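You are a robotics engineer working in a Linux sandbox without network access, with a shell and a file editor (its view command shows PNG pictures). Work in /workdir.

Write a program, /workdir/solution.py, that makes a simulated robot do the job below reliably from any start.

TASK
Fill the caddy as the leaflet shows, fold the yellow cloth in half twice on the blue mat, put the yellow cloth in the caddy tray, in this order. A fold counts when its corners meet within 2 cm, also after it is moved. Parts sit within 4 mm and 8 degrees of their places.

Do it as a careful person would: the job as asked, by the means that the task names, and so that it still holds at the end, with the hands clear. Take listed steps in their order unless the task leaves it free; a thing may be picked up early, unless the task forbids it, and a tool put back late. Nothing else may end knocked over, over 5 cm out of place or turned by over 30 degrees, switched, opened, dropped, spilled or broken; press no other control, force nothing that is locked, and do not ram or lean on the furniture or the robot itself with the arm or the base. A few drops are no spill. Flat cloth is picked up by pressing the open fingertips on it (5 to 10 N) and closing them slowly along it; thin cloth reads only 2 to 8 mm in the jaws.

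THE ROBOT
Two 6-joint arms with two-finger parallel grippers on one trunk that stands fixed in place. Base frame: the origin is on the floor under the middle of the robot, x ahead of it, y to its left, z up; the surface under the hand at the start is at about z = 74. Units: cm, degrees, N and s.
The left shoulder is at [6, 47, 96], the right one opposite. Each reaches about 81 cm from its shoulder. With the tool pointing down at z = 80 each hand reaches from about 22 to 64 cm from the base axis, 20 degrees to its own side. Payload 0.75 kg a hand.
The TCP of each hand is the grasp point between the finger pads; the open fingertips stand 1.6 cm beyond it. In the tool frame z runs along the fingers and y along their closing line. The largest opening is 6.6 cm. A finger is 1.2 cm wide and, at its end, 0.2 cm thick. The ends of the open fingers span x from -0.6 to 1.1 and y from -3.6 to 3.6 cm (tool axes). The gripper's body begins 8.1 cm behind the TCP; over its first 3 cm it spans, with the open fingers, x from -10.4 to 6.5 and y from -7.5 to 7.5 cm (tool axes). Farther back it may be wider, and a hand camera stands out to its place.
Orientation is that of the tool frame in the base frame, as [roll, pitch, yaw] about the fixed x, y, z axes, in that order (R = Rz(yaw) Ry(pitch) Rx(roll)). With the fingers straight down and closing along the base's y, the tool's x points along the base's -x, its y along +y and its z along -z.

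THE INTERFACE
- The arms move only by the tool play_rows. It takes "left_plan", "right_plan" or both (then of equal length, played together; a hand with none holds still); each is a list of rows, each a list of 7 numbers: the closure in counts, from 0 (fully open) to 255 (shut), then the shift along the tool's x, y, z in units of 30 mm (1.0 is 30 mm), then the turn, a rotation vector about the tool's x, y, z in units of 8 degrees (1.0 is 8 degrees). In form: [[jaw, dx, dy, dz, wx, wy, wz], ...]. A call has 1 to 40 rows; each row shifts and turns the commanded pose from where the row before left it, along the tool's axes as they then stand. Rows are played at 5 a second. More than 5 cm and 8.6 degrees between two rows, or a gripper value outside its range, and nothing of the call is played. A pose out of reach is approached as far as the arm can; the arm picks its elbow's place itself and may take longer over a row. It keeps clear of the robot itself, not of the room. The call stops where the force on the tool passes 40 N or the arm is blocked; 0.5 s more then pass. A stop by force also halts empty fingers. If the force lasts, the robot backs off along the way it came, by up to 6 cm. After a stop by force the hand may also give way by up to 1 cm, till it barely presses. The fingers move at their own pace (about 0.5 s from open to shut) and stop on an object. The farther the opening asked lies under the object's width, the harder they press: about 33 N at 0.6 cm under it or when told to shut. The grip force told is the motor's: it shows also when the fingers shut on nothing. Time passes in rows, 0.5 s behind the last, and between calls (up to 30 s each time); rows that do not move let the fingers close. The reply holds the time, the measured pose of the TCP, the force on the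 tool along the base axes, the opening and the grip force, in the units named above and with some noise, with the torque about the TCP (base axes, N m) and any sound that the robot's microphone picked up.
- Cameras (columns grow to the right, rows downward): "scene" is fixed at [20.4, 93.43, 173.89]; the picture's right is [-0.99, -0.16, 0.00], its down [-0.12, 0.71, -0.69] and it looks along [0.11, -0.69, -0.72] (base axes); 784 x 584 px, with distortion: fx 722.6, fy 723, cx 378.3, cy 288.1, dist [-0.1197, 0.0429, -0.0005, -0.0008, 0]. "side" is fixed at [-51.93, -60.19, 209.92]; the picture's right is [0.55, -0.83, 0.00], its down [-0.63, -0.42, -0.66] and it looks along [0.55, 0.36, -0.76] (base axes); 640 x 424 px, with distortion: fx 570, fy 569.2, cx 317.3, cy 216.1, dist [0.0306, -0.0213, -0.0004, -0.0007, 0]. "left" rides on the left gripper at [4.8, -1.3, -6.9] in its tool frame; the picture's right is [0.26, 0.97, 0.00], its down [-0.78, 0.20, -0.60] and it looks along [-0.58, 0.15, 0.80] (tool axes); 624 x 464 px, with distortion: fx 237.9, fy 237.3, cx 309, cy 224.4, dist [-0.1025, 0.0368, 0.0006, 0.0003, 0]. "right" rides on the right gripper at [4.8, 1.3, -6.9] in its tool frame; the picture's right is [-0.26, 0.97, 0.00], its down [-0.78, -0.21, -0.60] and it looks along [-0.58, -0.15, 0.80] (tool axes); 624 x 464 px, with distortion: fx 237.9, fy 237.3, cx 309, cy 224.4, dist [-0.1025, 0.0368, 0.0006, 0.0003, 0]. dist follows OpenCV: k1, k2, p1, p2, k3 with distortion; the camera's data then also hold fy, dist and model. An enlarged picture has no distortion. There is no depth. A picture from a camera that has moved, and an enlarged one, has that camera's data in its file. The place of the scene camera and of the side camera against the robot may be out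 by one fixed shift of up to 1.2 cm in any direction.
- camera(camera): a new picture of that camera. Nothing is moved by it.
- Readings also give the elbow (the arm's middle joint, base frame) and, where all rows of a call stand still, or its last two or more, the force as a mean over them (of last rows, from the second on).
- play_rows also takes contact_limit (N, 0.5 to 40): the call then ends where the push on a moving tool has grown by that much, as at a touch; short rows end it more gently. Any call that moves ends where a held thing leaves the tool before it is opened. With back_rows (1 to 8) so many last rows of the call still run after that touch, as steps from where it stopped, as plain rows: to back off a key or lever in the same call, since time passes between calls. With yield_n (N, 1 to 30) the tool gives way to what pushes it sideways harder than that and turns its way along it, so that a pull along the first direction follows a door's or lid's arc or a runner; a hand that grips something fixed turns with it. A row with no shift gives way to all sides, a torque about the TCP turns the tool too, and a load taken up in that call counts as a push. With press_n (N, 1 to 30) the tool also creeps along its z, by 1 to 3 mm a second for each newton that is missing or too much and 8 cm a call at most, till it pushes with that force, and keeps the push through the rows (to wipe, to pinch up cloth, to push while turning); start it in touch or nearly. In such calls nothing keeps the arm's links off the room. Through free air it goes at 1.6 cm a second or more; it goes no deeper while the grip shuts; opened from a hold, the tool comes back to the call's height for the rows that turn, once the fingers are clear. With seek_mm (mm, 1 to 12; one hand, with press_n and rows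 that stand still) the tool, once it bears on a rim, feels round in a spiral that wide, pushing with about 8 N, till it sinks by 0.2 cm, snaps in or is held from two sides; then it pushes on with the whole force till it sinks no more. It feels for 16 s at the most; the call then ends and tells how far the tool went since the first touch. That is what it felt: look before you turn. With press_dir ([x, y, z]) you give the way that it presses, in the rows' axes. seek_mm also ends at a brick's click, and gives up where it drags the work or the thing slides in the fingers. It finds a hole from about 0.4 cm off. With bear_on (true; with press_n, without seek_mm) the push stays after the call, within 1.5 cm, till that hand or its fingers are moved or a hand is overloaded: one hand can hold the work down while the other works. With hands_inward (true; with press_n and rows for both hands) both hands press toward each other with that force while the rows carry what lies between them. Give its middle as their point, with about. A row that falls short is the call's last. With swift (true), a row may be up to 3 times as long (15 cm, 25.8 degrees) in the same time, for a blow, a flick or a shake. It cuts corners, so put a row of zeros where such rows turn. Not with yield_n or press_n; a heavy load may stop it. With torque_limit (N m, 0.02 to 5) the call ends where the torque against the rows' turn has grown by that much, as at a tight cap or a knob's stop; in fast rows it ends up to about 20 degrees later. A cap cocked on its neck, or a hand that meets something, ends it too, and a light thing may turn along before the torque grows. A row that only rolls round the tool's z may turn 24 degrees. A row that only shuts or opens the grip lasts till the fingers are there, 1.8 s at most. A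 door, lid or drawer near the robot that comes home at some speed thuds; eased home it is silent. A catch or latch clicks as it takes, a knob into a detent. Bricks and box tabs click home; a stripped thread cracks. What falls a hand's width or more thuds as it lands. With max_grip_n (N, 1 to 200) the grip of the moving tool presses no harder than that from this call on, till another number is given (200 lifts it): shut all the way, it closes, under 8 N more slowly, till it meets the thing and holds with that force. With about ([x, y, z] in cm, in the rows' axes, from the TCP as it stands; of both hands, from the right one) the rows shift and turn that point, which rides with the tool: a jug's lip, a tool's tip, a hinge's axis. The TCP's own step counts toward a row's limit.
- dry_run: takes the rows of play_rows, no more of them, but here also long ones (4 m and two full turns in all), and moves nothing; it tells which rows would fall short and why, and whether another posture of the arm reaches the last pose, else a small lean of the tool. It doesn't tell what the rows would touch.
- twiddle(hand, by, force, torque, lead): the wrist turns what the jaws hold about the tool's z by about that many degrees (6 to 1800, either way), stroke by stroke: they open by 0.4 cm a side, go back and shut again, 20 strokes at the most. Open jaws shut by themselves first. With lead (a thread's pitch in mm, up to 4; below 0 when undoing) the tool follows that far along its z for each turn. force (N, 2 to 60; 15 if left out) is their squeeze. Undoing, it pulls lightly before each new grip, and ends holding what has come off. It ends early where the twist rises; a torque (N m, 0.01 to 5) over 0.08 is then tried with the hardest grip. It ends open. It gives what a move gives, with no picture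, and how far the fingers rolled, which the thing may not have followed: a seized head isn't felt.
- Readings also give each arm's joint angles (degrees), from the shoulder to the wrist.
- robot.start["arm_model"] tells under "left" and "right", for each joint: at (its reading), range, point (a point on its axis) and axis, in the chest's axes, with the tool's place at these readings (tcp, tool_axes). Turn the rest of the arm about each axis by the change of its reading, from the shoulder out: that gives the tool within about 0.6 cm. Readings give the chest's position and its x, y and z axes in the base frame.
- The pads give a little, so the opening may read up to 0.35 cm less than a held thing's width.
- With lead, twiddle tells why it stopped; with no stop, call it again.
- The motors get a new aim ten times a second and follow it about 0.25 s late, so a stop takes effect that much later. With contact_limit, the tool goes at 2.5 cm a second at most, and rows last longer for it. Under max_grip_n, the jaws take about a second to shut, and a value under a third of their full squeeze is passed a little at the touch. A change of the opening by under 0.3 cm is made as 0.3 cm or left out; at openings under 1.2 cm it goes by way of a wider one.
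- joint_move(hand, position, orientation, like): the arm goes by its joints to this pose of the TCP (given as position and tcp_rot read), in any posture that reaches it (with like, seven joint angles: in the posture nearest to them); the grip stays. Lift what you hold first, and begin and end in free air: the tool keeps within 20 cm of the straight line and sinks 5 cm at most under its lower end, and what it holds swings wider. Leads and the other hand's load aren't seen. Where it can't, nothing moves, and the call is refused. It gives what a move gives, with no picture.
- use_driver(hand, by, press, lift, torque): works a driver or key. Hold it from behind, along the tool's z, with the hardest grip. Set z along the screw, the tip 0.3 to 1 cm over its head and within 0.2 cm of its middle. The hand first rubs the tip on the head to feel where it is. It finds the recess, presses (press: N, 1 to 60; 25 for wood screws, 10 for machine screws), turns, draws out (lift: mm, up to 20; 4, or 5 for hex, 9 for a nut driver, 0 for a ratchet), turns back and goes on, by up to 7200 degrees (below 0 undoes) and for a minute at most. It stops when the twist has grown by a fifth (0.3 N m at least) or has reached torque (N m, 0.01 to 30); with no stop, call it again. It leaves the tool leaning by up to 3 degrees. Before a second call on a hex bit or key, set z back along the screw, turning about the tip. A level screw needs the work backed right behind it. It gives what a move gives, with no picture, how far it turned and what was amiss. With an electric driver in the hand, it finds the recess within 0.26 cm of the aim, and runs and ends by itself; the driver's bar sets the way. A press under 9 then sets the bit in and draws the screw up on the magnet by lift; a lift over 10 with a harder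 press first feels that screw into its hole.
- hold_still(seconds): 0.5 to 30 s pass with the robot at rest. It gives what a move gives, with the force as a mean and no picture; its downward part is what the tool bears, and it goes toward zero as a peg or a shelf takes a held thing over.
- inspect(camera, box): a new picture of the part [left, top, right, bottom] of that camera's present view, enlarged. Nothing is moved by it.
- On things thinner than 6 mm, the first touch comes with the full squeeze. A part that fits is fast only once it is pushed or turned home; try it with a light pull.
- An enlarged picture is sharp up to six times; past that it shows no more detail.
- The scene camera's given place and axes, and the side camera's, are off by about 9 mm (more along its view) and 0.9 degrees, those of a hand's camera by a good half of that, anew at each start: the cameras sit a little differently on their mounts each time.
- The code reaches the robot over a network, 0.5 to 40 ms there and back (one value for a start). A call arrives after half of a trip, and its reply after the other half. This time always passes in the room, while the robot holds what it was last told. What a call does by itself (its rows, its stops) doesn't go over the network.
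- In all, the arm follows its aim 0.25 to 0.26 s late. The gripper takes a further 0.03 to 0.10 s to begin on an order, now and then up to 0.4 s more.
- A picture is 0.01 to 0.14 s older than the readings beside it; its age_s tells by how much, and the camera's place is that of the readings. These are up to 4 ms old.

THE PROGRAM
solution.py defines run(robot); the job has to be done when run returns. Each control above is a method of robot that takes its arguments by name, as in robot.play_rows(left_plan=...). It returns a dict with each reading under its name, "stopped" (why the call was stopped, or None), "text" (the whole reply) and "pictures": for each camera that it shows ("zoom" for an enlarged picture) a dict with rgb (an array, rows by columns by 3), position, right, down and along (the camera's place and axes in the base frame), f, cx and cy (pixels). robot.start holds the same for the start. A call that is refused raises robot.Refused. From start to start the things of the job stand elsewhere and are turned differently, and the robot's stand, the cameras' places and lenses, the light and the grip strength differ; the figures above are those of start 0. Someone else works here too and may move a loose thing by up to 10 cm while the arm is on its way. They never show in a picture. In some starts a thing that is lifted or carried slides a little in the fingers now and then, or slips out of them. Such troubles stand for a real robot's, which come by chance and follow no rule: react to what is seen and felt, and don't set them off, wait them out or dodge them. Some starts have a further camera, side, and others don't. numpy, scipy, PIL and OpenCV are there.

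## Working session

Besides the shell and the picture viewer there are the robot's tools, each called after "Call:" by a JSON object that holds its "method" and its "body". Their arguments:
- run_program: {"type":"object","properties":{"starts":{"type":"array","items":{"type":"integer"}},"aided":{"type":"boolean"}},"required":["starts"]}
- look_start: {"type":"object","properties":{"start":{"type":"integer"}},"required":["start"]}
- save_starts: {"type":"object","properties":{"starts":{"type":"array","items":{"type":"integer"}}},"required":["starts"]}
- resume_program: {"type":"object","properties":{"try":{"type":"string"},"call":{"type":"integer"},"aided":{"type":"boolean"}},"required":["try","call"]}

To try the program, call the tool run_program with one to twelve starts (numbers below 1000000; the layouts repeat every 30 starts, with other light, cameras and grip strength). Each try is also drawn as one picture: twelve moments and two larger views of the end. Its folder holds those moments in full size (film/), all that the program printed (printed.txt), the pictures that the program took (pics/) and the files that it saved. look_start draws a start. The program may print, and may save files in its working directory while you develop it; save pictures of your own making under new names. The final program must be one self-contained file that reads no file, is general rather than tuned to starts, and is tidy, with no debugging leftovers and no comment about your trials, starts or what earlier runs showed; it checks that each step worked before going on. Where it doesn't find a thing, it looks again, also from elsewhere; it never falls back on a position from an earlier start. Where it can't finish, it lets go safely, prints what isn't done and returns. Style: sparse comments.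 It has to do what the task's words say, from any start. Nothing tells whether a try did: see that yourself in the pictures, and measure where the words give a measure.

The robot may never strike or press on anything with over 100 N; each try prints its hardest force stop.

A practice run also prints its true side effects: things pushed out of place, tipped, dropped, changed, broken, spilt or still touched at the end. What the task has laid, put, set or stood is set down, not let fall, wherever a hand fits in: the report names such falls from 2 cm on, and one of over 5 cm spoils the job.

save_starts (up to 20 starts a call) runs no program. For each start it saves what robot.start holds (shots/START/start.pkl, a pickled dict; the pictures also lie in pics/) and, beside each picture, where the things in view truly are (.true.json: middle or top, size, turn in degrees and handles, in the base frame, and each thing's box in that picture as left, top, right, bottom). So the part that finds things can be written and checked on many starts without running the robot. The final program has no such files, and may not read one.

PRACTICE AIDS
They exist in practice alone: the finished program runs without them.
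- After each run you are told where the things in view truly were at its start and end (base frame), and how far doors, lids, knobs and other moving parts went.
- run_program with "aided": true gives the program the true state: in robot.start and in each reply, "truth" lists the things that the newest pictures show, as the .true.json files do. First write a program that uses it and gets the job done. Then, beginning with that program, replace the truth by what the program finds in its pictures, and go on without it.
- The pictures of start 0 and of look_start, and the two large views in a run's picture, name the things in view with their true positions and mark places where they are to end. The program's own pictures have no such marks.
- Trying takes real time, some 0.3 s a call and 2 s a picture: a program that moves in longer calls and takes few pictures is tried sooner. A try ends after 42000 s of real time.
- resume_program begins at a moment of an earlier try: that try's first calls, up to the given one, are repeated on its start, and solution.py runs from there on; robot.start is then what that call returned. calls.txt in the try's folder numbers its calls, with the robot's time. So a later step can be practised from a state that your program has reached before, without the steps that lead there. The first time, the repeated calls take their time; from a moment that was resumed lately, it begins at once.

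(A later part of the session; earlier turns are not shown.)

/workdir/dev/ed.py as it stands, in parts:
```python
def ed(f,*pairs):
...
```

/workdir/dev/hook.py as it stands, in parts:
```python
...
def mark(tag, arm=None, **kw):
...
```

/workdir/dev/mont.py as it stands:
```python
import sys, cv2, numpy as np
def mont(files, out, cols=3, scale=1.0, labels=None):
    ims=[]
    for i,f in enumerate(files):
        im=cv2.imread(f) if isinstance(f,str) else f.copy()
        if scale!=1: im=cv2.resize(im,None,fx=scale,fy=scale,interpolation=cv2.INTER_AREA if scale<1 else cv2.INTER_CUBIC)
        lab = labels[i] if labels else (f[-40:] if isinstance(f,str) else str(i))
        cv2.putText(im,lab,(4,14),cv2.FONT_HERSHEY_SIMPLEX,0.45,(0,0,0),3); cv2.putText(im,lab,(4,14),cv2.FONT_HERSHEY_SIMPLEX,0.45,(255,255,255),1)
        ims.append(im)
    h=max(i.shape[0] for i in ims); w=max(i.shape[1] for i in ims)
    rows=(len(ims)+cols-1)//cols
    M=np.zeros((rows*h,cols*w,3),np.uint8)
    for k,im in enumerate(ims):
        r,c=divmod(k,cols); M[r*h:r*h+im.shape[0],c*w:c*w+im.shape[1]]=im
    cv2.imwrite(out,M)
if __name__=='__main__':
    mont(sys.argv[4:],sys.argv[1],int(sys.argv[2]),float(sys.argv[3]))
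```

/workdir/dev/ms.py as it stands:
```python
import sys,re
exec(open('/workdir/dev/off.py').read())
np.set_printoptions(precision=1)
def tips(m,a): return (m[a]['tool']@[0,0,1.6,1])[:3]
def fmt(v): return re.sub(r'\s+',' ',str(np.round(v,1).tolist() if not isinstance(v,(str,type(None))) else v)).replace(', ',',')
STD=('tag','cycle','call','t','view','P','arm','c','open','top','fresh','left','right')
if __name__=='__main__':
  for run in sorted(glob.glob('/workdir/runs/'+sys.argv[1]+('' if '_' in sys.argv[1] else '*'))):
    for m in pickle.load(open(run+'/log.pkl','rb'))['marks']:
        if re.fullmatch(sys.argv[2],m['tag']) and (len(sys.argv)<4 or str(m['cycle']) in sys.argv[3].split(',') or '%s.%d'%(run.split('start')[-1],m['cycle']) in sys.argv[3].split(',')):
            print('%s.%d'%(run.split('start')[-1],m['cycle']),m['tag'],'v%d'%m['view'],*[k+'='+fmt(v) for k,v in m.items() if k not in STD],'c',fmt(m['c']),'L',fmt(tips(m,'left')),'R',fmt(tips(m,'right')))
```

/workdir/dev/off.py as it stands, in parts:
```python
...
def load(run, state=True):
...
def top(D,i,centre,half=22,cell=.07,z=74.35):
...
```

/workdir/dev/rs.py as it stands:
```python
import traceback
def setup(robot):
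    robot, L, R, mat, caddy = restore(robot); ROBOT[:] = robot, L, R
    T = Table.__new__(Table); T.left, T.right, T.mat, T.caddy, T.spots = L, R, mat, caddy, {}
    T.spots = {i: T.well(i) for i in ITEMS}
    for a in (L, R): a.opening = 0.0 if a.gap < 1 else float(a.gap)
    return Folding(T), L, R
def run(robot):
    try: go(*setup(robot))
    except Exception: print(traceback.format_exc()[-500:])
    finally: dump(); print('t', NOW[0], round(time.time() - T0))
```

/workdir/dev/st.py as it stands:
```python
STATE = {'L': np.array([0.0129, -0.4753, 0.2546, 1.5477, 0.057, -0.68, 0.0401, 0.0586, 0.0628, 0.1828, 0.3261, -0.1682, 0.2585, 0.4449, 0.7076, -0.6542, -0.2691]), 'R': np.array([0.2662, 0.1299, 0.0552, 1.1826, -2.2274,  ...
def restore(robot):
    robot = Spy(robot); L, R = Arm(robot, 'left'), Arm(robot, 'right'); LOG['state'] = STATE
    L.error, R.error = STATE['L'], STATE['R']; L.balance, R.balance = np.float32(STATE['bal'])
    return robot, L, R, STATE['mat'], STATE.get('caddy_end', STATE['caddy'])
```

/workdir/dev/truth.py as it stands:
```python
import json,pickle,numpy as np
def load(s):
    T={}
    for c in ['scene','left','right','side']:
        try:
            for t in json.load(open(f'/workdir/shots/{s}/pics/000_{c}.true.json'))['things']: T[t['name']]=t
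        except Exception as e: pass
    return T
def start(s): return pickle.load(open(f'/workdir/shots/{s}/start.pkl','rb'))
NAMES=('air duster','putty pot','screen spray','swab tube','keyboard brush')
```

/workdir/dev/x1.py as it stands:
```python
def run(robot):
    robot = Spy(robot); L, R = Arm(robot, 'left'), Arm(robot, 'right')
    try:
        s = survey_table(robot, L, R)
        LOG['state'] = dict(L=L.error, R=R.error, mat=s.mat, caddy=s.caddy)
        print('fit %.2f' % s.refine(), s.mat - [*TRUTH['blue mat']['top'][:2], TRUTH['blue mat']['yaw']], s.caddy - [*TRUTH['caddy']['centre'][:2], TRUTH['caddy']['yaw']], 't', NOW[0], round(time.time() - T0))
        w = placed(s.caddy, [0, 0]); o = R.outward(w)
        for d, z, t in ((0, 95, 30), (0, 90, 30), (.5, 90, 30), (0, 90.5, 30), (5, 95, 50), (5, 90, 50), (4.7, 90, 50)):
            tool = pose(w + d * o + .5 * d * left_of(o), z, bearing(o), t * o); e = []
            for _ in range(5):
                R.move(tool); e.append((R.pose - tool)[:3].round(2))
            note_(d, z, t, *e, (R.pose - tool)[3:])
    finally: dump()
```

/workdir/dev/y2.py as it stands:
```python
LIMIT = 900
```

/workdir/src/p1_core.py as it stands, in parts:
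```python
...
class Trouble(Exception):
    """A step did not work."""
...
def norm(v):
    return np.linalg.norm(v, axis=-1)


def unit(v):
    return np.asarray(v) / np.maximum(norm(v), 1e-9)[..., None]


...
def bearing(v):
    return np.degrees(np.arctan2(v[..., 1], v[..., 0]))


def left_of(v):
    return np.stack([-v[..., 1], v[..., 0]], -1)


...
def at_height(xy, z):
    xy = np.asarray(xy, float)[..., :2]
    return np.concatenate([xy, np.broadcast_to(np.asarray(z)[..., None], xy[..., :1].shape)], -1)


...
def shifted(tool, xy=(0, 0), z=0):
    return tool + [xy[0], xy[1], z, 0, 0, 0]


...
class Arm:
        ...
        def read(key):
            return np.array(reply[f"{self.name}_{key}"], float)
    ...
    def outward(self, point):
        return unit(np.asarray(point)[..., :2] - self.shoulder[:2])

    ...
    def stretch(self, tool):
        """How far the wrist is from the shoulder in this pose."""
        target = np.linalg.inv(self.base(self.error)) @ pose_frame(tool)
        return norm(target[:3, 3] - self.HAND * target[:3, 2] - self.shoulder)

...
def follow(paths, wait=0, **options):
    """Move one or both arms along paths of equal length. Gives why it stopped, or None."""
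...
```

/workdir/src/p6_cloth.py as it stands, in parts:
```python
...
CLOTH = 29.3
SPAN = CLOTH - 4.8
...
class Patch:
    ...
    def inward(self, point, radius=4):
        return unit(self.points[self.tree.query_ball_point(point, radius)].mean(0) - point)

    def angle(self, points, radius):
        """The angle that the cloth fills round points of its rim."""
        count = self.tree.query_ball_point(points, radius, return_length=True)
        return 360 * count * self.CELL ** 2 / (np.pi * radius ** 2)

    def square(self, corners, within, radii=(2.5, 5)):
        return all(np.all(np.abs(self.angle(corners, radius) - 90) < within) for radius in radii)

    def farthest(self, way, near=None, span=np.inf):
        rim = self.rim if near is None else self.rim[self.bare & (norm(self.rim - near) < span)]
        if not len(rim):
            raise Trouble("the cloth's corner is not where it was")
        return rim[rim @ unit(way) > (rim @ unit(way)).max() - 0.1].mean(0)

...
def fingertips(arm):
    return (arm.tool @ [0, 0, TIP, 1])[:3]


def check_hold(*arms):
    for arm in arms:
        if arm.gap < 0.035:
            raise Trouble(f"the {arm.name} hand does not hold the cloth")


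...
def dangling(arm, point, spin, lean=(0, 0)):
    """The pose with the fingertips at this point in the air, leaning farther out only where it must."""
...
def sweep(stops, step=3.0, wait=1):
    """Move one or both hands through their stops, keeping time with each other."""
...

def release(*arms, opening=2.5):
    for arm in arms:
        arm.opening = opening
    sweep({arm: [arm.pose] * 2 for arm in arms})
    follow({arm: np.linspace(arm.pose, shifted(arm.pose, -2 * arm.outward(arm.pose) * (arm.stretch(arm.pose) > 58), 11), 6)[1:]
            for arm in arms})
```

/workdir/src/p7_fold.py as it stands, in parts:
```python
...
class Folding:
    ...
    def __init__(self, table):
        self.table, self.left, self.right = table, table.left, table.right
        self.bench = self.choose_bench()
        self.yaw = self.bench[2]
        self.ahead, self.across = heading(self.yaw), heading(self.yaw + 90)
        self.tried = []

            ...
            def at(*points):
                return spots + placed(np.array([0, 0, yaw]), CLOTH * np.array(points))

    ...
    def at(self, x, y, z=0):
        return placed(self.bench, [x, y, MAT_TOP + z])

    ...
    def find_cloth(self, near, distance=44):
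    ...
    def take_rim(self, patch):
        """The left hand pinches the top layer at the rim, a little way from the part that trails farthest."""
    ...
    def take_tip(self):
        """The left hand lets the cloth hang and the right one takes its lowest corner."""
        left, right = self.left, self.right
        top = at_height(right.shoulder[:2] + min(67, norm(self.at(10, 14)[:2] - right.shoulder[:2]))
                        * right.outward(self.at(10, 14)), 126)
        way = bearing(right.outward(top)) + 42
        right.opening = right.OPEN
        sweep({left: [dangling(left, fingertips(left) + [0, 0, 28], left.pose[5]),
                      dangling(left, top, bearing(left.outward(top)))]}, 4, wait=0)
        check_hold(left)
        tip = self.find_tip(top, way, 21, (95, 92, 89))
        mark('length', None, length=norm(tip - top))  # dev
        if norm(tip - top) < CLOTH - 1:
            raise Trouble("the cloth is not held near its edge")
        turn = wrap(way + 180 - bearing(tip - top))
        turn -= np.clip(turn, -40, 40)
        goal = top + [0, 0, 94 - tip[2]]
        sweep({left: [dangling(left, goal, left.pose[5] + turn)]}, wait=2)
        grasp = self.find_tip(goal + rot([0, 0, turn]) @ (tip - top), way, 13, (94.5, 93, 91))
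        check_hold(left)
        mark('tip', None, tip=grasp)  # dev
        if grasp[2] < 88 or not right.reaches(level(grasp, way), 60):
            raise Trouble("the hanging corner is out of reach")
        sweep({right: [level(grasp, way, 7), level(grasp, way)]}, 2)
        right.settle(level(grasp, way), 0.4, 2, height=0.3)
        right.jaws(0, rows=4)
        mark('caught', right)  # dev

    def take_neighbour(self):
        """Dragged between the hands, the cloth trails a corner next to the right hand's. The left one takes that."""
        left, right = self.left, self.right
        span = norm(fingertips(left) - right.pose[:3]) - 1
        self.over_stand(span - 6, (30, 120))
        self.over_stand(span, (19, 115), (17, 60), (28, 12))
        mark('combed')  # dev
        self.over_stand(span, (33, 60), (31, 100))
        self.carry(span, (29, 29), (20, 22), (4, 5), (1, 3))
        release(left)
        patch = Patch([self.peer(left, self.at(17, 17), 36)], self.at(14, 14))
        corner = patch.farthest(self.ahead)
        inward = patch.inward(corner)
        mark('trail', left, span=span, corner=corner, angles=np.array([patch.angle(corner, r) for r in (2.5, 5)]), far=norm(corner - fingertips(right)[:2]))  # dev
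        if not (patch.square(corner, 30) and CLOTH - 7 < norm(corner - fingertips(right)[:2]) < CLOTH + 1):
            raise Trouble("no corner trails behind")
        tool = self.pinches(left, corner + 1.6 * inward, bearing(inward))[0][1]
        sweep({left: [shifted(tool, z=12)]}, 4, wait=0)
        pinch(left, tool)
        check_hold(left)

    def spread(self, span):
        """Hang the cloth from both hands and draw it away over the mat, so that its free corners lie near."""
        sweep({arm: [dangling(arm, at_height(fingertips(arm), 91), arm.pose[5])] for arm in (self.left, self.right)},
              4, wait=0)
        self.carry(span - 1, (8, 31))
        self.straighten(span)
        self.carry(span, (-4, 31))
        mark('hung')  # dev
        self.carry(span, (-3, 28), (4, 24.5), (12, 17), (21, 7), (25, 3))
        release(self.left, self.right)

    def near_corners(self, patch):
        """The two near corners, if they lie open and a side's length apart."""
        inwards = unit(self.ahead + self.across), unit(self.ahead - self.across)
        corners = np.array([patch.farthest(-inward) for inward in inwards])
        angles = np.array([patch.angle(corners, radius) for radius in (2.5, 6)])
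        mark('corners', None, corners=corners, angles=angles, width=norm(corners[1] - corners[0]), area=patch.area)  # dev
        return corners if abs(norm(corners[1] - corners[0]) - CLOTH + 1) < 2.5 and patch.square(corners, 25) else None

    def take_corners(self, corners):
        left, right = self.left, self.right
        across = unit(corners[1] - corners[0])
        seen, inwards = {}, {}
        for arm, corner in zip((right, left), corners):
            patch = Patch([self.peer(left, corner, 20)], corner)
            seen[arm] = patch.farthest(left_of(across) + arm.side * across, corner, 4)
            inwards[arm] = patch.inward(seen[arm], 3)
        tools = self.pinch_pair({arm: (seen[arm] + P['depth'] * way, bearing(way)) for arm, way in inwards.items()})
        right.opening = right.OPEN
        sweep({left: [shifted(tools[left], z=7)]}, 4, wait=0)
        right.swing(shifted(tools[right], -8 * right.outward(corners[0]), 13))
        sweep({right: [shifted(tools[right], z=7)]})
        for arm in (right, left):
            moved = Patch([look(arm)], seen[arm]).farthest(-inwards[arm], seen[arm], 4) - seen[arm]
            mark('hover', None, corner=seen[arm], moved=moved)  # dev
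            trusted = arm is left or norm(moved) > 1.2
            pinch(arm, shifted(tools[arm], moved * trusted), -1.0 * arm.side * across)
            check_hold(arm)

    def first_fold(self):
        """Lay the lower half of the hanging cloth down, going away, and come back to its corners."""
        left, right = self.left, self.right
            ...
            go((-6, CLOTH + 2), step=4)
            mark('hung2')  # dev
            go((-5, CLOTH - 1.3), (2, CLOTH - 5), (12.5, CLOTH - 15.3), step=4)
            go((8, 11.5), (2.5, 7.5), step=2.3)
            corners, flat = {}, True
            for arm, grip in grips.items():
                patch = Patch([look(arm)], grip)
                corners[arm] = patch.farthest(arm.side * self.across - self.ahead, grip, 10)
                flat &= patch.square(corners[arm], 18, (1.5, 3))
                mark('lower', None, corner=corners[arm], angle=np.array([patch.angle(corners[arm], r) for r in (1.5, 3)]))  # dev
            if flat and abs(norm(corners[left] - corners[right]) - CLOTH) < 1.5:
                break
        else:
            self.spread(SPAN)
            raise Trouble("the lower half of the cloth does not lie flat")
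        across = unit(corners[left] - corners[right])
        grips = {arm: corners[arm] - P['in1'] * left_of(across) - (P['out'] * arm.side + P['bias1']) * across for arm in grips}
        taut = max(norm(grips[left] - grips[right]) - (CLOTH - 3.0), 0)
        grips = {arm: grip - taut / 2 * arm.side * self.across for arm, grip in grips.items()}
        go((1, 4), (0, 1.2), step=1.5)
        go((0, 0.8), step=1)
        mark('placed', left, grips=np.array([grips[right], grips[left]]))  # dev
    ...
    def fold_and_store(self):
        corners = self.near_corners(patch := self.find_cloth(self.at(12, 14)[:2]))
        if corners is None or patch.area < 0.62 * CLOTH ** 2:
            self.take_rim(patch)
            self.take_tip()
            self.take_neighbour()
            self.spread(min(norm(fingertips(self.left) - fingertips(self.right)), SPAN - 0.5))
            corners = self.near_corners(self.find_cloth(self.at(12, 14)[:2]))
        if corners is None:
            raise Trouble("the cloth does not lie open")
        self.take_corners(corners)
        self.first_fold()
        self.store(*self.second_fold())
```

View /workdir/view/a.png

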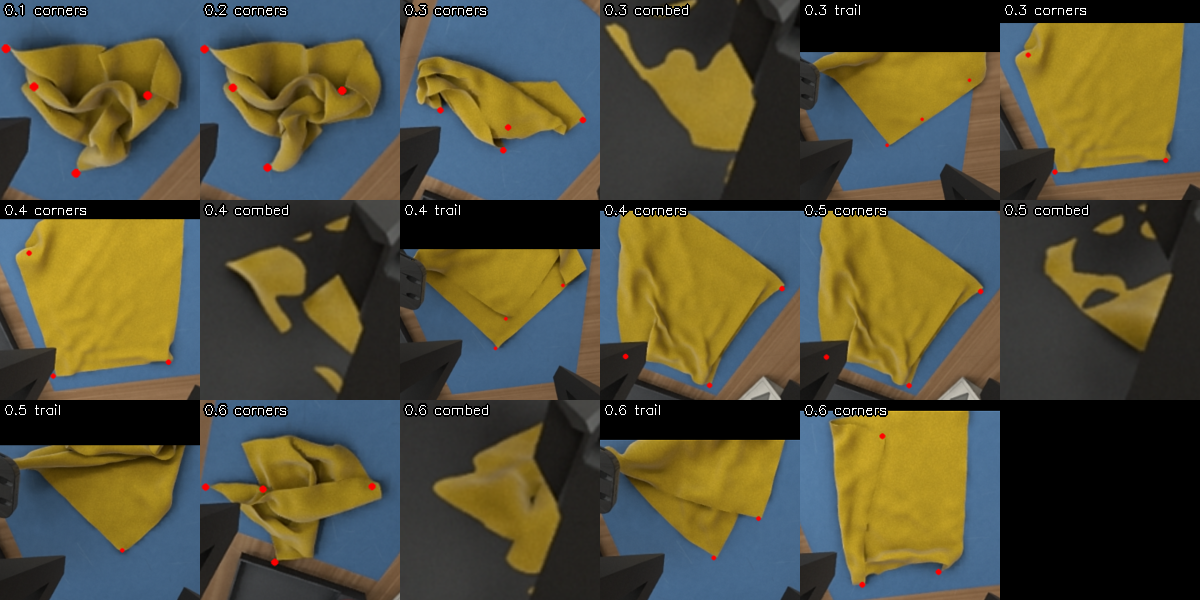

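```bash
cd /workdir && cat > dev/tt.py <<'E'
import sys,re
exec(open('/workdir/dev/off.py').read())
# tt.py RUNGLOB tags cols half [cycles]: top views (merged from the last hand views) at marks
cols=int(sys.argv[3]); half=float(sys.argv[4]); w=min(1200//cols,400); ims=[]; tags=[]
for run in sorted(glob.glob('/workdir/runs/'+sys.argv[1]+('' if '_' in sys.argv[1] else '*'))):
    D=load(run.split('/')[-1]); M=D['marks']
    for k,m in enumerate(M):
        name='%s.%d'%(run.split('start')[-1],m['cycle'])
        if re.fullmatch(sys.argv[2],m['tag']) and (len(sys.argv)<6 or str(m['cycle']) in sys.argv[5].split(',') or name in sys.argv[5].split(',')):
            ids=[i for i in range(max(m['view']-3,M[k-1]['view']+1 if k else 0),m['view']+1)] or [m['view']]
            t=[t for i in ids for t in D['views'][i]['reply'].get('truth') or [] if t['name']=='yellow cloth']
            c=t[-1]['centre'][:2] if t else m.get('middle',m['c'].mean(0)[:2])
            tops=[top(D,i,c,half,2*half/(w-1)*1.0001)[:w-1,:w-1] for i in ids]
            ims.append(cv2.resize(max(tops,key=lambda im:cv2.inRange(cv2.cvtColor(im,cv2.COLOR_BGR2HSV),(18,140,50),(32,255,255)).sum()),(w,w))); tags.append(name+' '+m['tag'])
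mont(ims[:48],'/workdir/view/a.png',cols,1,tags); print(len(ims))
E
python3 dev/tg.py 039 'hung' 3; cp view/a.png view/b.png; python3 - <<'E'
exec(open('/workdir/dev/off.py').read())
D=load('039*'); ims=[]
for ids in ((35,36,37),(57,58,59),(94,95,96)):
    tops=[top(D,i,(50,18),20,.1)[:400,:400] for i in ids if D['views'][i]['cam']=='left']
    ims.append(max(tops,key=lambda im:cv2.inRange(cv2.cvtColor(im,cv2.COLOR_BGR2HSV),(18,140,50),(32,255,255)).sum()))
cv2.imwrite('view/a.png',np.vstack([cv2.imread('view/b.png'),np.hstack(ims)]))
E
python3 dev/ms.py 039 'caught|hung'
```

```text
3
0.3 caught v27 c [[36.5,11.3,118.6],[35.6,12.3,106.5],[36.2,7.3,91.9],[44.2,12.4,97.0]] L [41.1,9.8,125.1] R [36.2,8.9,92.7]
0.3 hung v33 c [[36.5,32.6,79.4],[36.1,7.6,79.8],[27.2,5.9,105.6],[33.2,28.4,106.3]] L [33.1,29.6,105.2] R [28.1,7.3,104.8]
0.4 caught v50 c [[38.2,6.0,90.4],[47.8,8.8,106.4],[45.8,6.1,120.0],[37.8,10.7,96.2]] L [40.9,10.0,123.7] R [37.6,7.9,94.5]
0.4 hung v56 c [[28.2,4.3,105.8],[27.9,3.5,85.4],[33.3,30.5,81.7],[33.4,27.6,107.0]] L [33.0,28.9,105.3] R [28.7,7.4,104.9]
0.5 caught v71 c [[42.7,3.3,116.1],[36.4,10.5,99.4],[42.5,9.8,93.8],[44.8,2.7,107.1]] L [40.9,10.1,122.6] R [42.3,13.4,94.8]
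0.6 caught v86 c [[40.2,12.2,107.9],[43.6,10.8,121.1],[33.1,8.6,100.8],[45.7,8.5,94.7]] L [40.9,10.1,121.7] R [46.0,8.8,95.5]
0.6 hung v92 c [[27.0,20.1,83.7],[33.1,31.7,80.4],[33.3,27.6,106.5],[27.6,6.6,104.7]] L [33.1,29.2,105.2] R [28.3,7.4,105.2]
```

View /workdir/view/a.png

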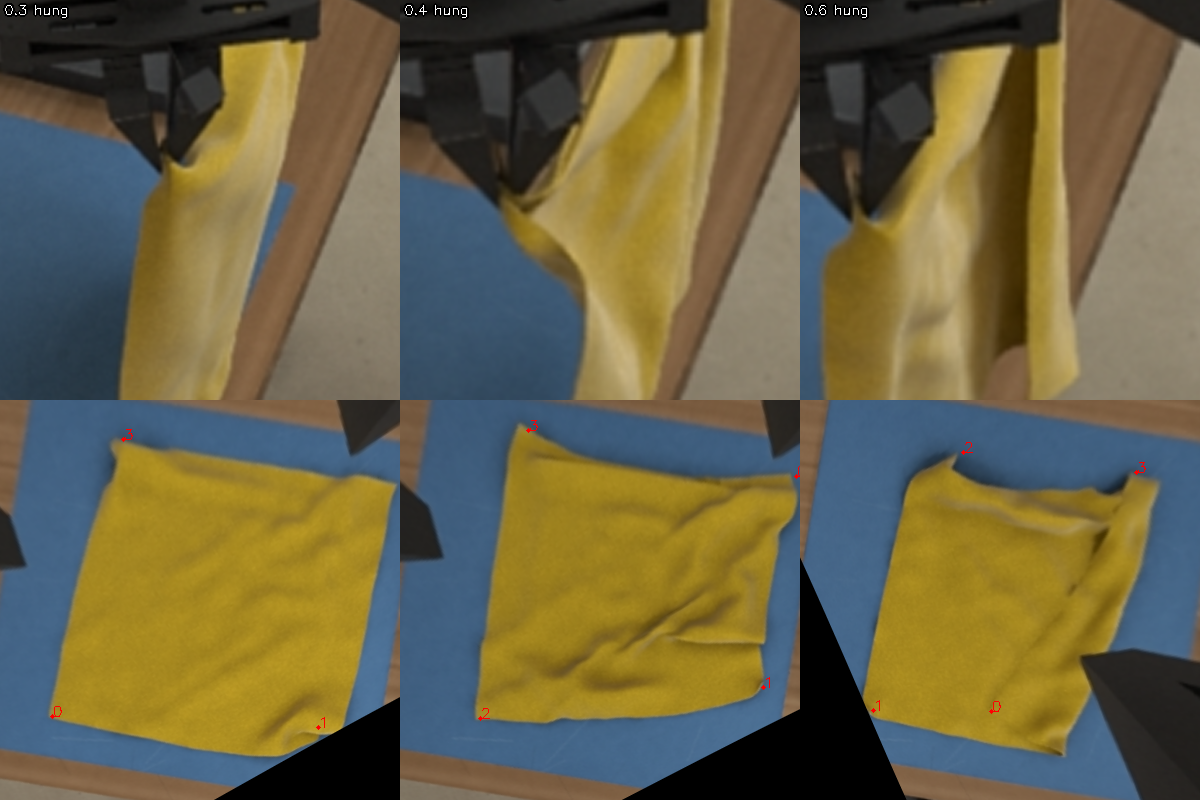

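```bash
cd /workdir
python3 - <<'E'
import sys; sys.path.insert(0,'dev')
from ed import ed
ed('src/p6_cloth.py', ('    def angle(', '    def farthest('), '''    def bluntness(self, point, reach=5):
        """How unlike a plain square corner the rim is here: 1 is 12 degrees amiss or 0.6 cm cut off."""
        rim = np.roll(self.rim, -norm(self.rim - point).argmin(), 0) - point
        sides = [side[np.abs(np.maximum.accumulate(norm(side)) - (reach + 1) / 2) < (reach - 1) / 2]
                 for side in (rim, rim[::-1])]
        ways = np.array([unit((norm(side) - norm(side).mean()) @ side) for side in sides])
        normals = left_of(ways)
        vertex = np.linalg.lstsq(normals, [side.mean(0) @ n for side, n in zip(sides, normals)], rcond=None)[0]
        return max(abs(np.degrees(np.arcsin(ways[0] @ ways[1]))) / 12, (norm(vertex) - 0.2) / 0.6)

''')
ed('src/p7_fold.py',
("        top = at_height(right.shoulder", "        way = bearing(right.outward(top))"), "        top = np.array([38.0, 7.0, 126.0])\n",
"angles=np.array([patch.angle(corner, r) for r in (2.5, 5)])", "blunt=patch.bluntness(corner)",
"(patch.square(corner, 30) and", "(patch.bluntness(corner) < 2.5 and",
"(21, 7), (25, 3))\n        release(self.left, self.right)\n", "(21, 7), (26, 2))\n        release(self.left, self.right, way=3 * self.ahead)\n",
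("    def near_corners", "    def take_corners"), '''    def near_corners(self, patch):
        """The two near corners, if the cloth lies about open."""
        corners = np.array([patch.farthest(side * self.across - self.ahead) for side in (-1, 1)])
        mark('corners', None, corners=corners, blunt=[patch.bluntness(c) for c in corners], width=norm(corners[1] - corners[0]), area=patch.area)  # dev
        wide = CLOTH - 3.5 < norm(corners[1] - corners[0]) < CLOTH + 1.5
        return corners if wide and patch.area > 0.7 * CLOTH ** 2 and max(map(patch.bluntness, corners)) < 4 else None

''',
"        seen, inwards = {}, {}\n", "        seen, inwards, sharp = {}, {}, {}\n",
"            inwards[arm] = patch.inward(seen[arm], 3)\n", "            inwards[arm], sharp[arm] = patch.inward(seen[arm], 3), patch.bluntness(seen[arm], 4) < 1.5\n            mark('near', None, blunt=patch.bluntness(seen[arm], 4))  # dev\n",
"seen[arm] + P['depth'] * way", "seen[arm] + (P['depth'] if sharp[arm] else 1.6) * way",
"            check_hold(arm)\n\n", "            check_hold(arm)\n        return all(sharp.values())\n\n",
"flat &= patch.square(corners[arm], 18, (1.5, 3))", "flat &= patch.bluntness(corners[arm], 4) < 1.7",
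"angle=np.array([patch.angle(corners[arm], r) for r in (1.5, 3)])", "blunt=patch.bluntness(corners[arm], 4)",
"    def spread(self, span):\n", "    def spread(self):\n",
"        sweep({arm: [dangling(arm, at_height(fingertips(arm), 91)", "        span = min(norm(fingertips(self.left) - fingertips(self.right)), SPAN)\n        sweep({arm: [dangling(arm, at_height(fingertips(arm), 91)",
"self.spread(SPAN)", "self.spread()",
('        corners = self.near_corners(patch := ', '        self.first_fold()'), '''        for _ in range(5):
            patch = self.find_cloth(self.at(12, 14)[:2])
            corners = self.near_corners(patch)
            if corners is None or self.spreads > 4:
                self.take_rim(patch)
                self.take_tip()
                self.take_neighbour()
                self.spreads = 0
            else:
                self.spreads += 1
                if self.take_corners(corners):
                    break
            self.spread()
        else:
            raise Trouble("the cloth does not lie open")
''', "        self.tried = []", "        self.tried, self.spreads = [], 0")
ed('src/p6_cloth.py', ("def release", None), '''def release(*arms, way=(0, 0)):
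    for arm in arms:
        arm.opening = 2.5
    sweep({arm: [arm.pose] * 2 for arm in arms})
    ways = {arm: way - (2 + norm(way)) * arm.outward(arm.pose) * (arm.stretch(arm.pose) > 58) for arm in arms}
    follow({arm: [shifted(arm.pose, min(z / 4, 1) * ways[arm], z) for z in (2, 4, 7, 11)] for arm in arms})
''')
E
grep -n "MARK corners" runs/039*/log.txt | cut -c1-40; echo 'LIMIT = 700' > dev/y2.py; dev/mk.sh dev/st.py dev/rs.py dev/cy.py dev/y2.py
```

```text
1:[8 270 12] MARK corners 6.60 6.60 {'co
8:[25 302 59] MARK corners 6.57 6.60 {'c
16:[58 361 218] MARK corners 6.60 6.60 {
29:[119 467 459] MARK corners 6.60 2.48 
33:[127 477 468] MARK corners 6.60 2.48 
46:[187 576 713] MARK corners 6.60 2.48 
50:[193 585 720] MARK corners 6.60 2.48 
61:[242 670 902] MARK corners 6.54 2.51 
75:[304 782 1158] MARK corners 6.54 2.48
```

```bash
cd /workdir; ls; wc -l src/*.py dev/*.py
```

```text
__pycache__
dev
pics
runs
shots
solution.py
src
start0
view
   306 src/p1_core.py
   108 src/p2_view.py
   253 src/p3_survey.py
    58 src/p4_items.py
    63 src/p4b_table.py
   140 src/p5_caddy.py
   166 src/p6_cloth.py
   418 src/p7_fold.py
    20 dev/bench.py
   147 dev/cl.py
    13 dev/cov.py
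    22 dev/cy.py
    32 dev/e1.py
    31 dev/e2.py
    26 dev/e3.py
     8 dev/ed.py
    21 dev/fric.py
    38 dev/hook.py
    10 dev/it.py
    53 dev/kin.py
    31 dev/kin2.py
    35 dev/lib0.py
    25 dev/meas1.py
    17 dev/mont.py
    11 dev/ms.py
    40 dev/off.py
    10 dev/pics.py
    10 dev/plans.py
    10 dev/res.py
    11 dev/rs.py
     5 dev/st.py
     7 dev/state.py
     8 dev/t1.py
     7 dev/t2.py
    15 dev/t3.py
    17 dev/t4.py
    13 dev/t5.py
    13 dev/t6.py
    16 dev/tg.py
   100 dev/trk.py
    10 dev/truth.py
    15 dev/tt.py
     4 dev/tv.py
    11 dev/vw.py
    13 dev/x1.py
    20 dev/x2.py
    10 dev/x3.py
     9 dev/x4.py
     6 dev/x5.py
    22 dev/x6.py
    19 dev/x7.py
    15 dev/y1.py
     1 dev/y2.py
     9 dev/zs.py
  2498 total
```

```bash
cd /workdir; cat src/p1_core.py
```

```text
"""Fill the caddy, fold the yellow cloth twice on the mat and lay it in the caddy's tray.

Lengths are in cm and angles in degrees. A tool pose is [x, y, z, lean_x, lean_y, spin]:
the fingers point down, are spun about the vertical and then lean toward (lean_x, lean_y).
"""
from collections import namedtuple

import cv2
import numpy as np
from scipy import ndimage
from scipy.spatial import KDTree
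from scipy.spatial.transform import Rotation

TABLE = 74.0
MAT_TOP = TABLE + 0.15
MAT_SIZE = np.array([40.0, 37.0])
MAT_COLOUR = np.float32([74, 104, 135])
CADDY_SIZE = np.array([24.0, 26.8])
WALL_TOP = TABLE + 2.2
RIM = TABLE + 3.0
FLOOR = TABLE + 0.4
WELL_ROW = 10.4
STAND_FRONT, STAND_TOP = 17.5, 83.0

# In the leaflet's order. Each is a round body with a cap; well is its place along the caddy's row.
Item = namedtuple("Item", "name colour label width shoulder cap cap_width height well")
ITEMS = (
    Item("air duster", "red", "red", 4.4, 9.6, "red", 1.4, 11.8, -8.6),
    Item("putty pot", "green", "green", 3.8, 5.6, "green", 3.8, 5.6, -3.2),
    Item("screen spray", "teal", "teal", 3.2, 7.8, "white", 1.7, 10.6, 1.6),
    Item("swab tube", "white", "dark", 2.7, 8.1, "white", 2.7, 8.1, 5.9),
    Item("keyboard brush", "orange", "orange", 2.2, 5.4, "dark", 1.8, 7.7, 9.7),
)


class Trouble(Exception):
    """A step did not work."""


# ---------------------------------------------------------------- geometry

def norm(v):
    return np.linalg.norm(v, axis=-1)


def unit(v):
    return np.asarray(v) / np.maximum(norm(v), 1e-9)[..., None]


def heading(angle):
    return np.stack([np.cos(np.radians(angle)), np.sin(np.radians(angle))], -1)


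def bearing(v):
    return np.degrees(np.arctan2(v[..., 1], v[..., 0]))


def left_of(v):
    return np.stack([-v[..., 1], v[..., 0]], -1)


def wrap(angle, period=360):
    return (angle + period / 2) % period - period / 2


def at_height(xy, z):
    xy = np.asarray(xy, float)[..., :2]
    return np.concatenate([xy, np.broadcast_to(np.asarray(z)[..., None], xy[..., :1].shape)], -1)


def placed(place, points):
    """Points of a thing that stands at place = [x, y, yaw], in the base frame."""
    points = np.array(points, float)
    ex = heading(place[2])
    points[..., :2] = place[:2] + points[..., :1] * ex + points[..., 1:2] * left_of(ex)
    return points


def rot(vector):
    return Rotation.from_rotvec(np.radians(vector)).as_matrix()


def frame(position, axes):
    out = np.zeros(np.shape(axes)[:-2] + (4, 4))
    out[..., :3, :3], out[..., :3, 3], out[..., 3, 3] = axes, position, 1
    return out


def pose(xy, z, spin, lean=(0, 0)):
    return np.array([xy[0], xy[1], z, lean[0], lean[1], spin], float)


def shifted(tool, xy=(0, 0), z=0):
    return tool + [xy[0], xy[1], z, 0, 0, 0]


def pose_frame(tool):
    return frame(tool[:3], rot([tool[4], -tool[3], 0]) @ rot([0, 0, tool[5]]) @ np.diag([-1, 1, -1]))


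def frame_pose(matrix):
    along = matrix[:3, 2]
    lean = unit(along[:2]) * np.degrees(np.arctan2(norm(along[:2]), -along[2]))
    spin = bearing(-rot([-lean[1], lean[0], 0]) @ matrix[:3, 0])
    return np.r_[matrix[:3, 3], lean, spin]


def robust_fit(misfit, start, mean, spread, noise, rounds=6):
    """Gauss-Newton with a Gaussian prior and Cauchy weights. Gives the fit and its covariance."""
    x = np.array(start, float)
    prior = 1 / np.asarray(spread, float) ** 2
    for _ in range(rounds):
        r = misfit(x)
        slope = np.stack([(misfit(x + 1e-3 * e) - r) / 1e-3 for e in np.eye(len(x))], 1)
        step = np.zeros(len(x))
        for _ in range(4):
            left = r + slope @ step
            scale = 2 * max(noise, np.median(np.abs(left)))
            weight = 1 / (1 + (left / scale) ** 2) / noise ** 2
            normal = slope.T @ (weight[:, None] * slope) + np.diag(prior)
            step = -np.linalg.solve(normal, slope.T @ (weight * r) + prior * (x - mean))
        x += step
        if np.abs(slope @ step).max() < 0.1 * noise:
            break
    return x, np.linalg.inv(normal)


# ---------------------------------------------------------------- arms

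class Arm:
    """One arm. Its poses are true ones: the readings corrected by the fitted errors."""

    UPPER, CRANK, FORE, HAND = 30.585, 11.227, 30.0, 19.98
    OPEN = 6.6
    FRICTION = np.array([0.15, 1.0, 0.4, 0.2, 0.25, 0.15])
    # joint zeros, shift and tilt of the base, shift and turn of the camera
    ERROR_SPREAD = np.array([1, 1, 1, 3, 3, 3, .5, .5, .15, .3, .3, .6, .6, .6, .4, .4, .4])

    def __init__(self, robot, name):
        self.robot, self.name = robot, name
        self.side = 1 if name == "left" else -1
        self.shoulder = np.array([6.0, 47.0 * self.side, 96.0])
        self.error = np.zeros(len(self.ERROR_SPREAD))
        self.balance = np.ones(3, np.float32)
        self.lead = np.zeros(6)
        self.note(robot.start)
        self.opening = self.OPEN if self.grip < 5 else 0.0

    def note(self, reply):
        def read(key):
            return np.array(reply[f"{self.name}_{key}"], float)
        self.joints = np.delete(read("joint angles"), 2)
        self.joints[[0, 3, 5]] *= -self.side
        self.reading = frame(read("position"),
                             Rotation.from_euler("xyz", read("tcp_rot"), degrees=True).as_matrix())
        self.gap, self.grip, self.force = read("finger_gap"), read("grasp_force"), read("force")

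    def chain(self, joints):
        waist, upper, elbow, twist, pitch, roll = np.moveaxis(np.radians(joints), -1, 0)
        bent, fore = upper + np.radians(self.CRANK), upper + elbow
        out = self.UPPER * np.sin(bent) + self.FORE * np.sin(fore)
        up = self.UPPER * np.cos(bent) + self.FORE * np.cos(fore)
        axes = (Rotation.from_euler("ZY", np.stack([waist, fore], -1))
                * Rotation.from_euler("ZYZ", np.stack([twist, pitch, roll], -1))).as_matrix()
        wrist = self.shoulder + np.stack([out * np.cos(waist), out * np.sin(waist), up], -1)
        return frame(wrist + self.HAND * axes[..., 2], axes)

    def base(self, error):
        tilt = rot([error[9], error[10], 0])
        return frame(self.shoulder + error[6:9] - tilt @ self.shoulder, tilt)

    def corrected(self, joints, reading, error):
        return (self.base(error) @ self.chain(joints + error[:6])
                @ np.linalg.inv(self.chain(joints)) @ reading)

    def camera(self, joints, reading, error):
        return self.corrected(joints, reading, error) @ frame(error[11:14], rot(error[14:]))

    @property
    def tool(self):
        return self.corrected(self.joints, self.reading, self.error)

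    @property
    def pose(self):
        return self.unwound(frame_pose(self.tool))

    def outward(self, point):
        return unit(np.asarray(point)[..., :2] - self.shoulder[:2])

    def unwound(self, tool):
        ahead = bearing(self.outward(tool))
        return np.r_[tool[:5], ahead + wrap(tool[5] - ahead)]

    def stretch(self, tool):
        """How far the wrist is from the shoulder in this pose."""
        target = np.linalg.inv(self.base(self.error)) @ pose_frame(tool)
        return norm(target[:3, 3] - self.HAND * target[:3, 2] - self.shoulder)

    def joints_for(self, tool):
        target = np.linalg.inv(self.base(self.error)) @ pose_frame(tool)
        wrist = target[:3, 3] - self.HAND * target[:3, 2] - self.shoulder
        a, b, c = self.UPPER, self.FORE, min(norm(wrist), self.UPPER + self.FORE - 0.02)
        waist = bearing(wrist)
        upper = np.degrees(np.arctan2(norm(wrist[:2]), wrist[2])
                           - np.arccos((a * a + c * c - b * b) / (2 * a * c))) - self.CRANK
        elbow = np.degrees(np.arccos((c * c - a * a - b * b) / (2 * a * b))) + self.CRANK
        hand = rot([0, -upper - elbow, 0]) @ rot([0, 0, -waist]) @ target[:3, :3]
        twist = bearing(hand[:, 2])
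        hand = rot([0, 0, -twist]) @ hand
        pitch, roll = np.degrees(np.arctan2([hand[0, 2], hand[1, 0]], [hand[2, 2], hand[1, 1]]))
        return np.array([waist, upper, elbow, twist, pitch, roll]) - self.error[:6]

    def reaches(self, tool, stretch=59.0):
        joints = self.joints_for(tool)
        return (22 < self.stretch(tool) < stretch and 12 < joints[4] < 120
                and abs(joints[3]) < 140 and abs(joints[5]) < 165)

    def line(self, *stops, step=4.0, turn=7.0):
        """Evenly spaced poses from the present one through the stops."""
        path = [self.pose]
        for stop in stops:
            way = self.unwound(stop) - path[-1]
            count = int(max(norm(way[:3]) / step, norm(way[3:]) / turn) + 0.999)
            path += list(np.linspace(path[-1], path[-1] + way, count + 1)[1:])
        return path[1:] or path

    def aims(self, path):
        """Joint aims for a path, each running ahead by what the joint's friction holds back."""
        joints = [self.joints_for(tool) for tool in [self.pose, *path]]
        aims = [joints[0] + self.lead]
        for before, after in zip(joints, joints[1:]):
            self.lead = np.clip(self.lead + 3 * (after - before), -self.FRICTION, self.FRICTION)
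            aims.append(after + self.lead)
        return np.array(aims)

    def row(self, step=(0, 0, 0, 0, 0, 0)):
        return [float(np.clip(255 * (1 - self.opening / self.OPEN), 0, 255)), *map(float, step)]

    def play(self, rows, **options):
        reply = self.robot.play_rows(**{f"{self.name}_plan": rows}, **options)
        self.note(reply)
        return reply

    def move(self, *stops, step=4.0, turn=7.0, **options):
        return follow({self: self.line(*stops, step=step, turn=turn)}, **options)

    def turning(self, start, end, count):
        """Poses on which each joint turns evenly, so that the wrist never passes through straight."""
        joints = np.linspace(self.joints_for(start), self.joints_for(end), count + 1)[1:] + self.error[:6]
        return [frame_pose(matrix) for matrix in self.base(self.error) @ self.chain(joints)]

    def swing(self, tool, wait=1):
        count = int(np.abs(self.joints_for(tool) - self.joints_for(self.pose)).max() / 8) + 1
        return follow({self: self.turning(self.pose, tool, count)}, wait=wait)

    def untangle(self):
        """Go back to the first posture if the wrist has flipped over."""
        if self.joints[4] < 0 or abs(self.joints[3]) > 150:
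            home = [list(self.robot.start[f"{self.name}_{key}"]) for key in ("position", "tcp_rot", "joint angles")]
            self.note(self.robot.joint_move(hand=self.name, position=home[0], orientation=home[1], like=home[2]))

    def settle(self, tool, within=0.12, tries=8, point=(0, 0, 0), height=None):
        """Correct until the given point of the tool is where this pose would have it."""
        for _ in range(tries):
            off = ((self.tool - pose_frame(tool)) @ [*point, 1])[:3]
            if norm(off[:2]) < within and abs(off[2]) < (height or 2 * within):
                return True
            self.move(tool, wait=1)
        return False

    def press(self, rows, force, **options):
        down = [float(part) for part in -self.tool[2, :3]]
        return self.play(rows, press_n=force, press_dir=down, **options)

    def jaws(self, opening, rows=1, wait=2, **options):
        plan = []
        for self.opening in np.linspace(self.opening, opening, rows + 1)[1:]:
            plan.append(self.row())
        return self.play(plan + [self.row()] * wait, **options)


def steps_between(frames):
    local = np.linalg.inv(frames[:-1]) @ frames[1:]
    turns = Rotation.from_matrix(local[:, :3, :3]).as_rotvec(degrees=True)
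    return np.c_[local[:, :3, 3] / 3, turns / 8]


def follow(paths, wait=0, **options):
    """Move one or both arms along paths of equal length. Gives why it stopped, or None."""
    aims = {arm: arm.aims(path) for arm, path in paths.items()}
    steps = np.array([steps_between(arm.chain(aim)) for arm, aim in aims.items()])
    sizes = np.maximum(norm(steps[..., :3]) / 1.6, norm(steps[..., 3:])) / (3 if options.get("swift") else 1)
    parts = sizes.max(0).astype(int) + 1
    plans = {}
    for arm, aim in aims.items():
        fine = [aim[:1]] + [np.linspace(a, b, n + 1)[1:] for a, b, n in zip(aim, aim[1:], parts)]
        rows = [arm.row(step) for step in steps_between(arm.chain(np.concatenate(fine)))]
        plans[f"{arm.name}_plan"] = rows + [arm.row()] * wait
    for first in range(0, parts.sum() + wait, 40):
        reply = arm.robot.play_rows(**{k: rows[first:first + 40] for k, rows in plans.items()}, **options)
        for arm in paths:
            arm.note(reply)
        if reply["stopped"]:
            return reply["stopped"]
    return None
```

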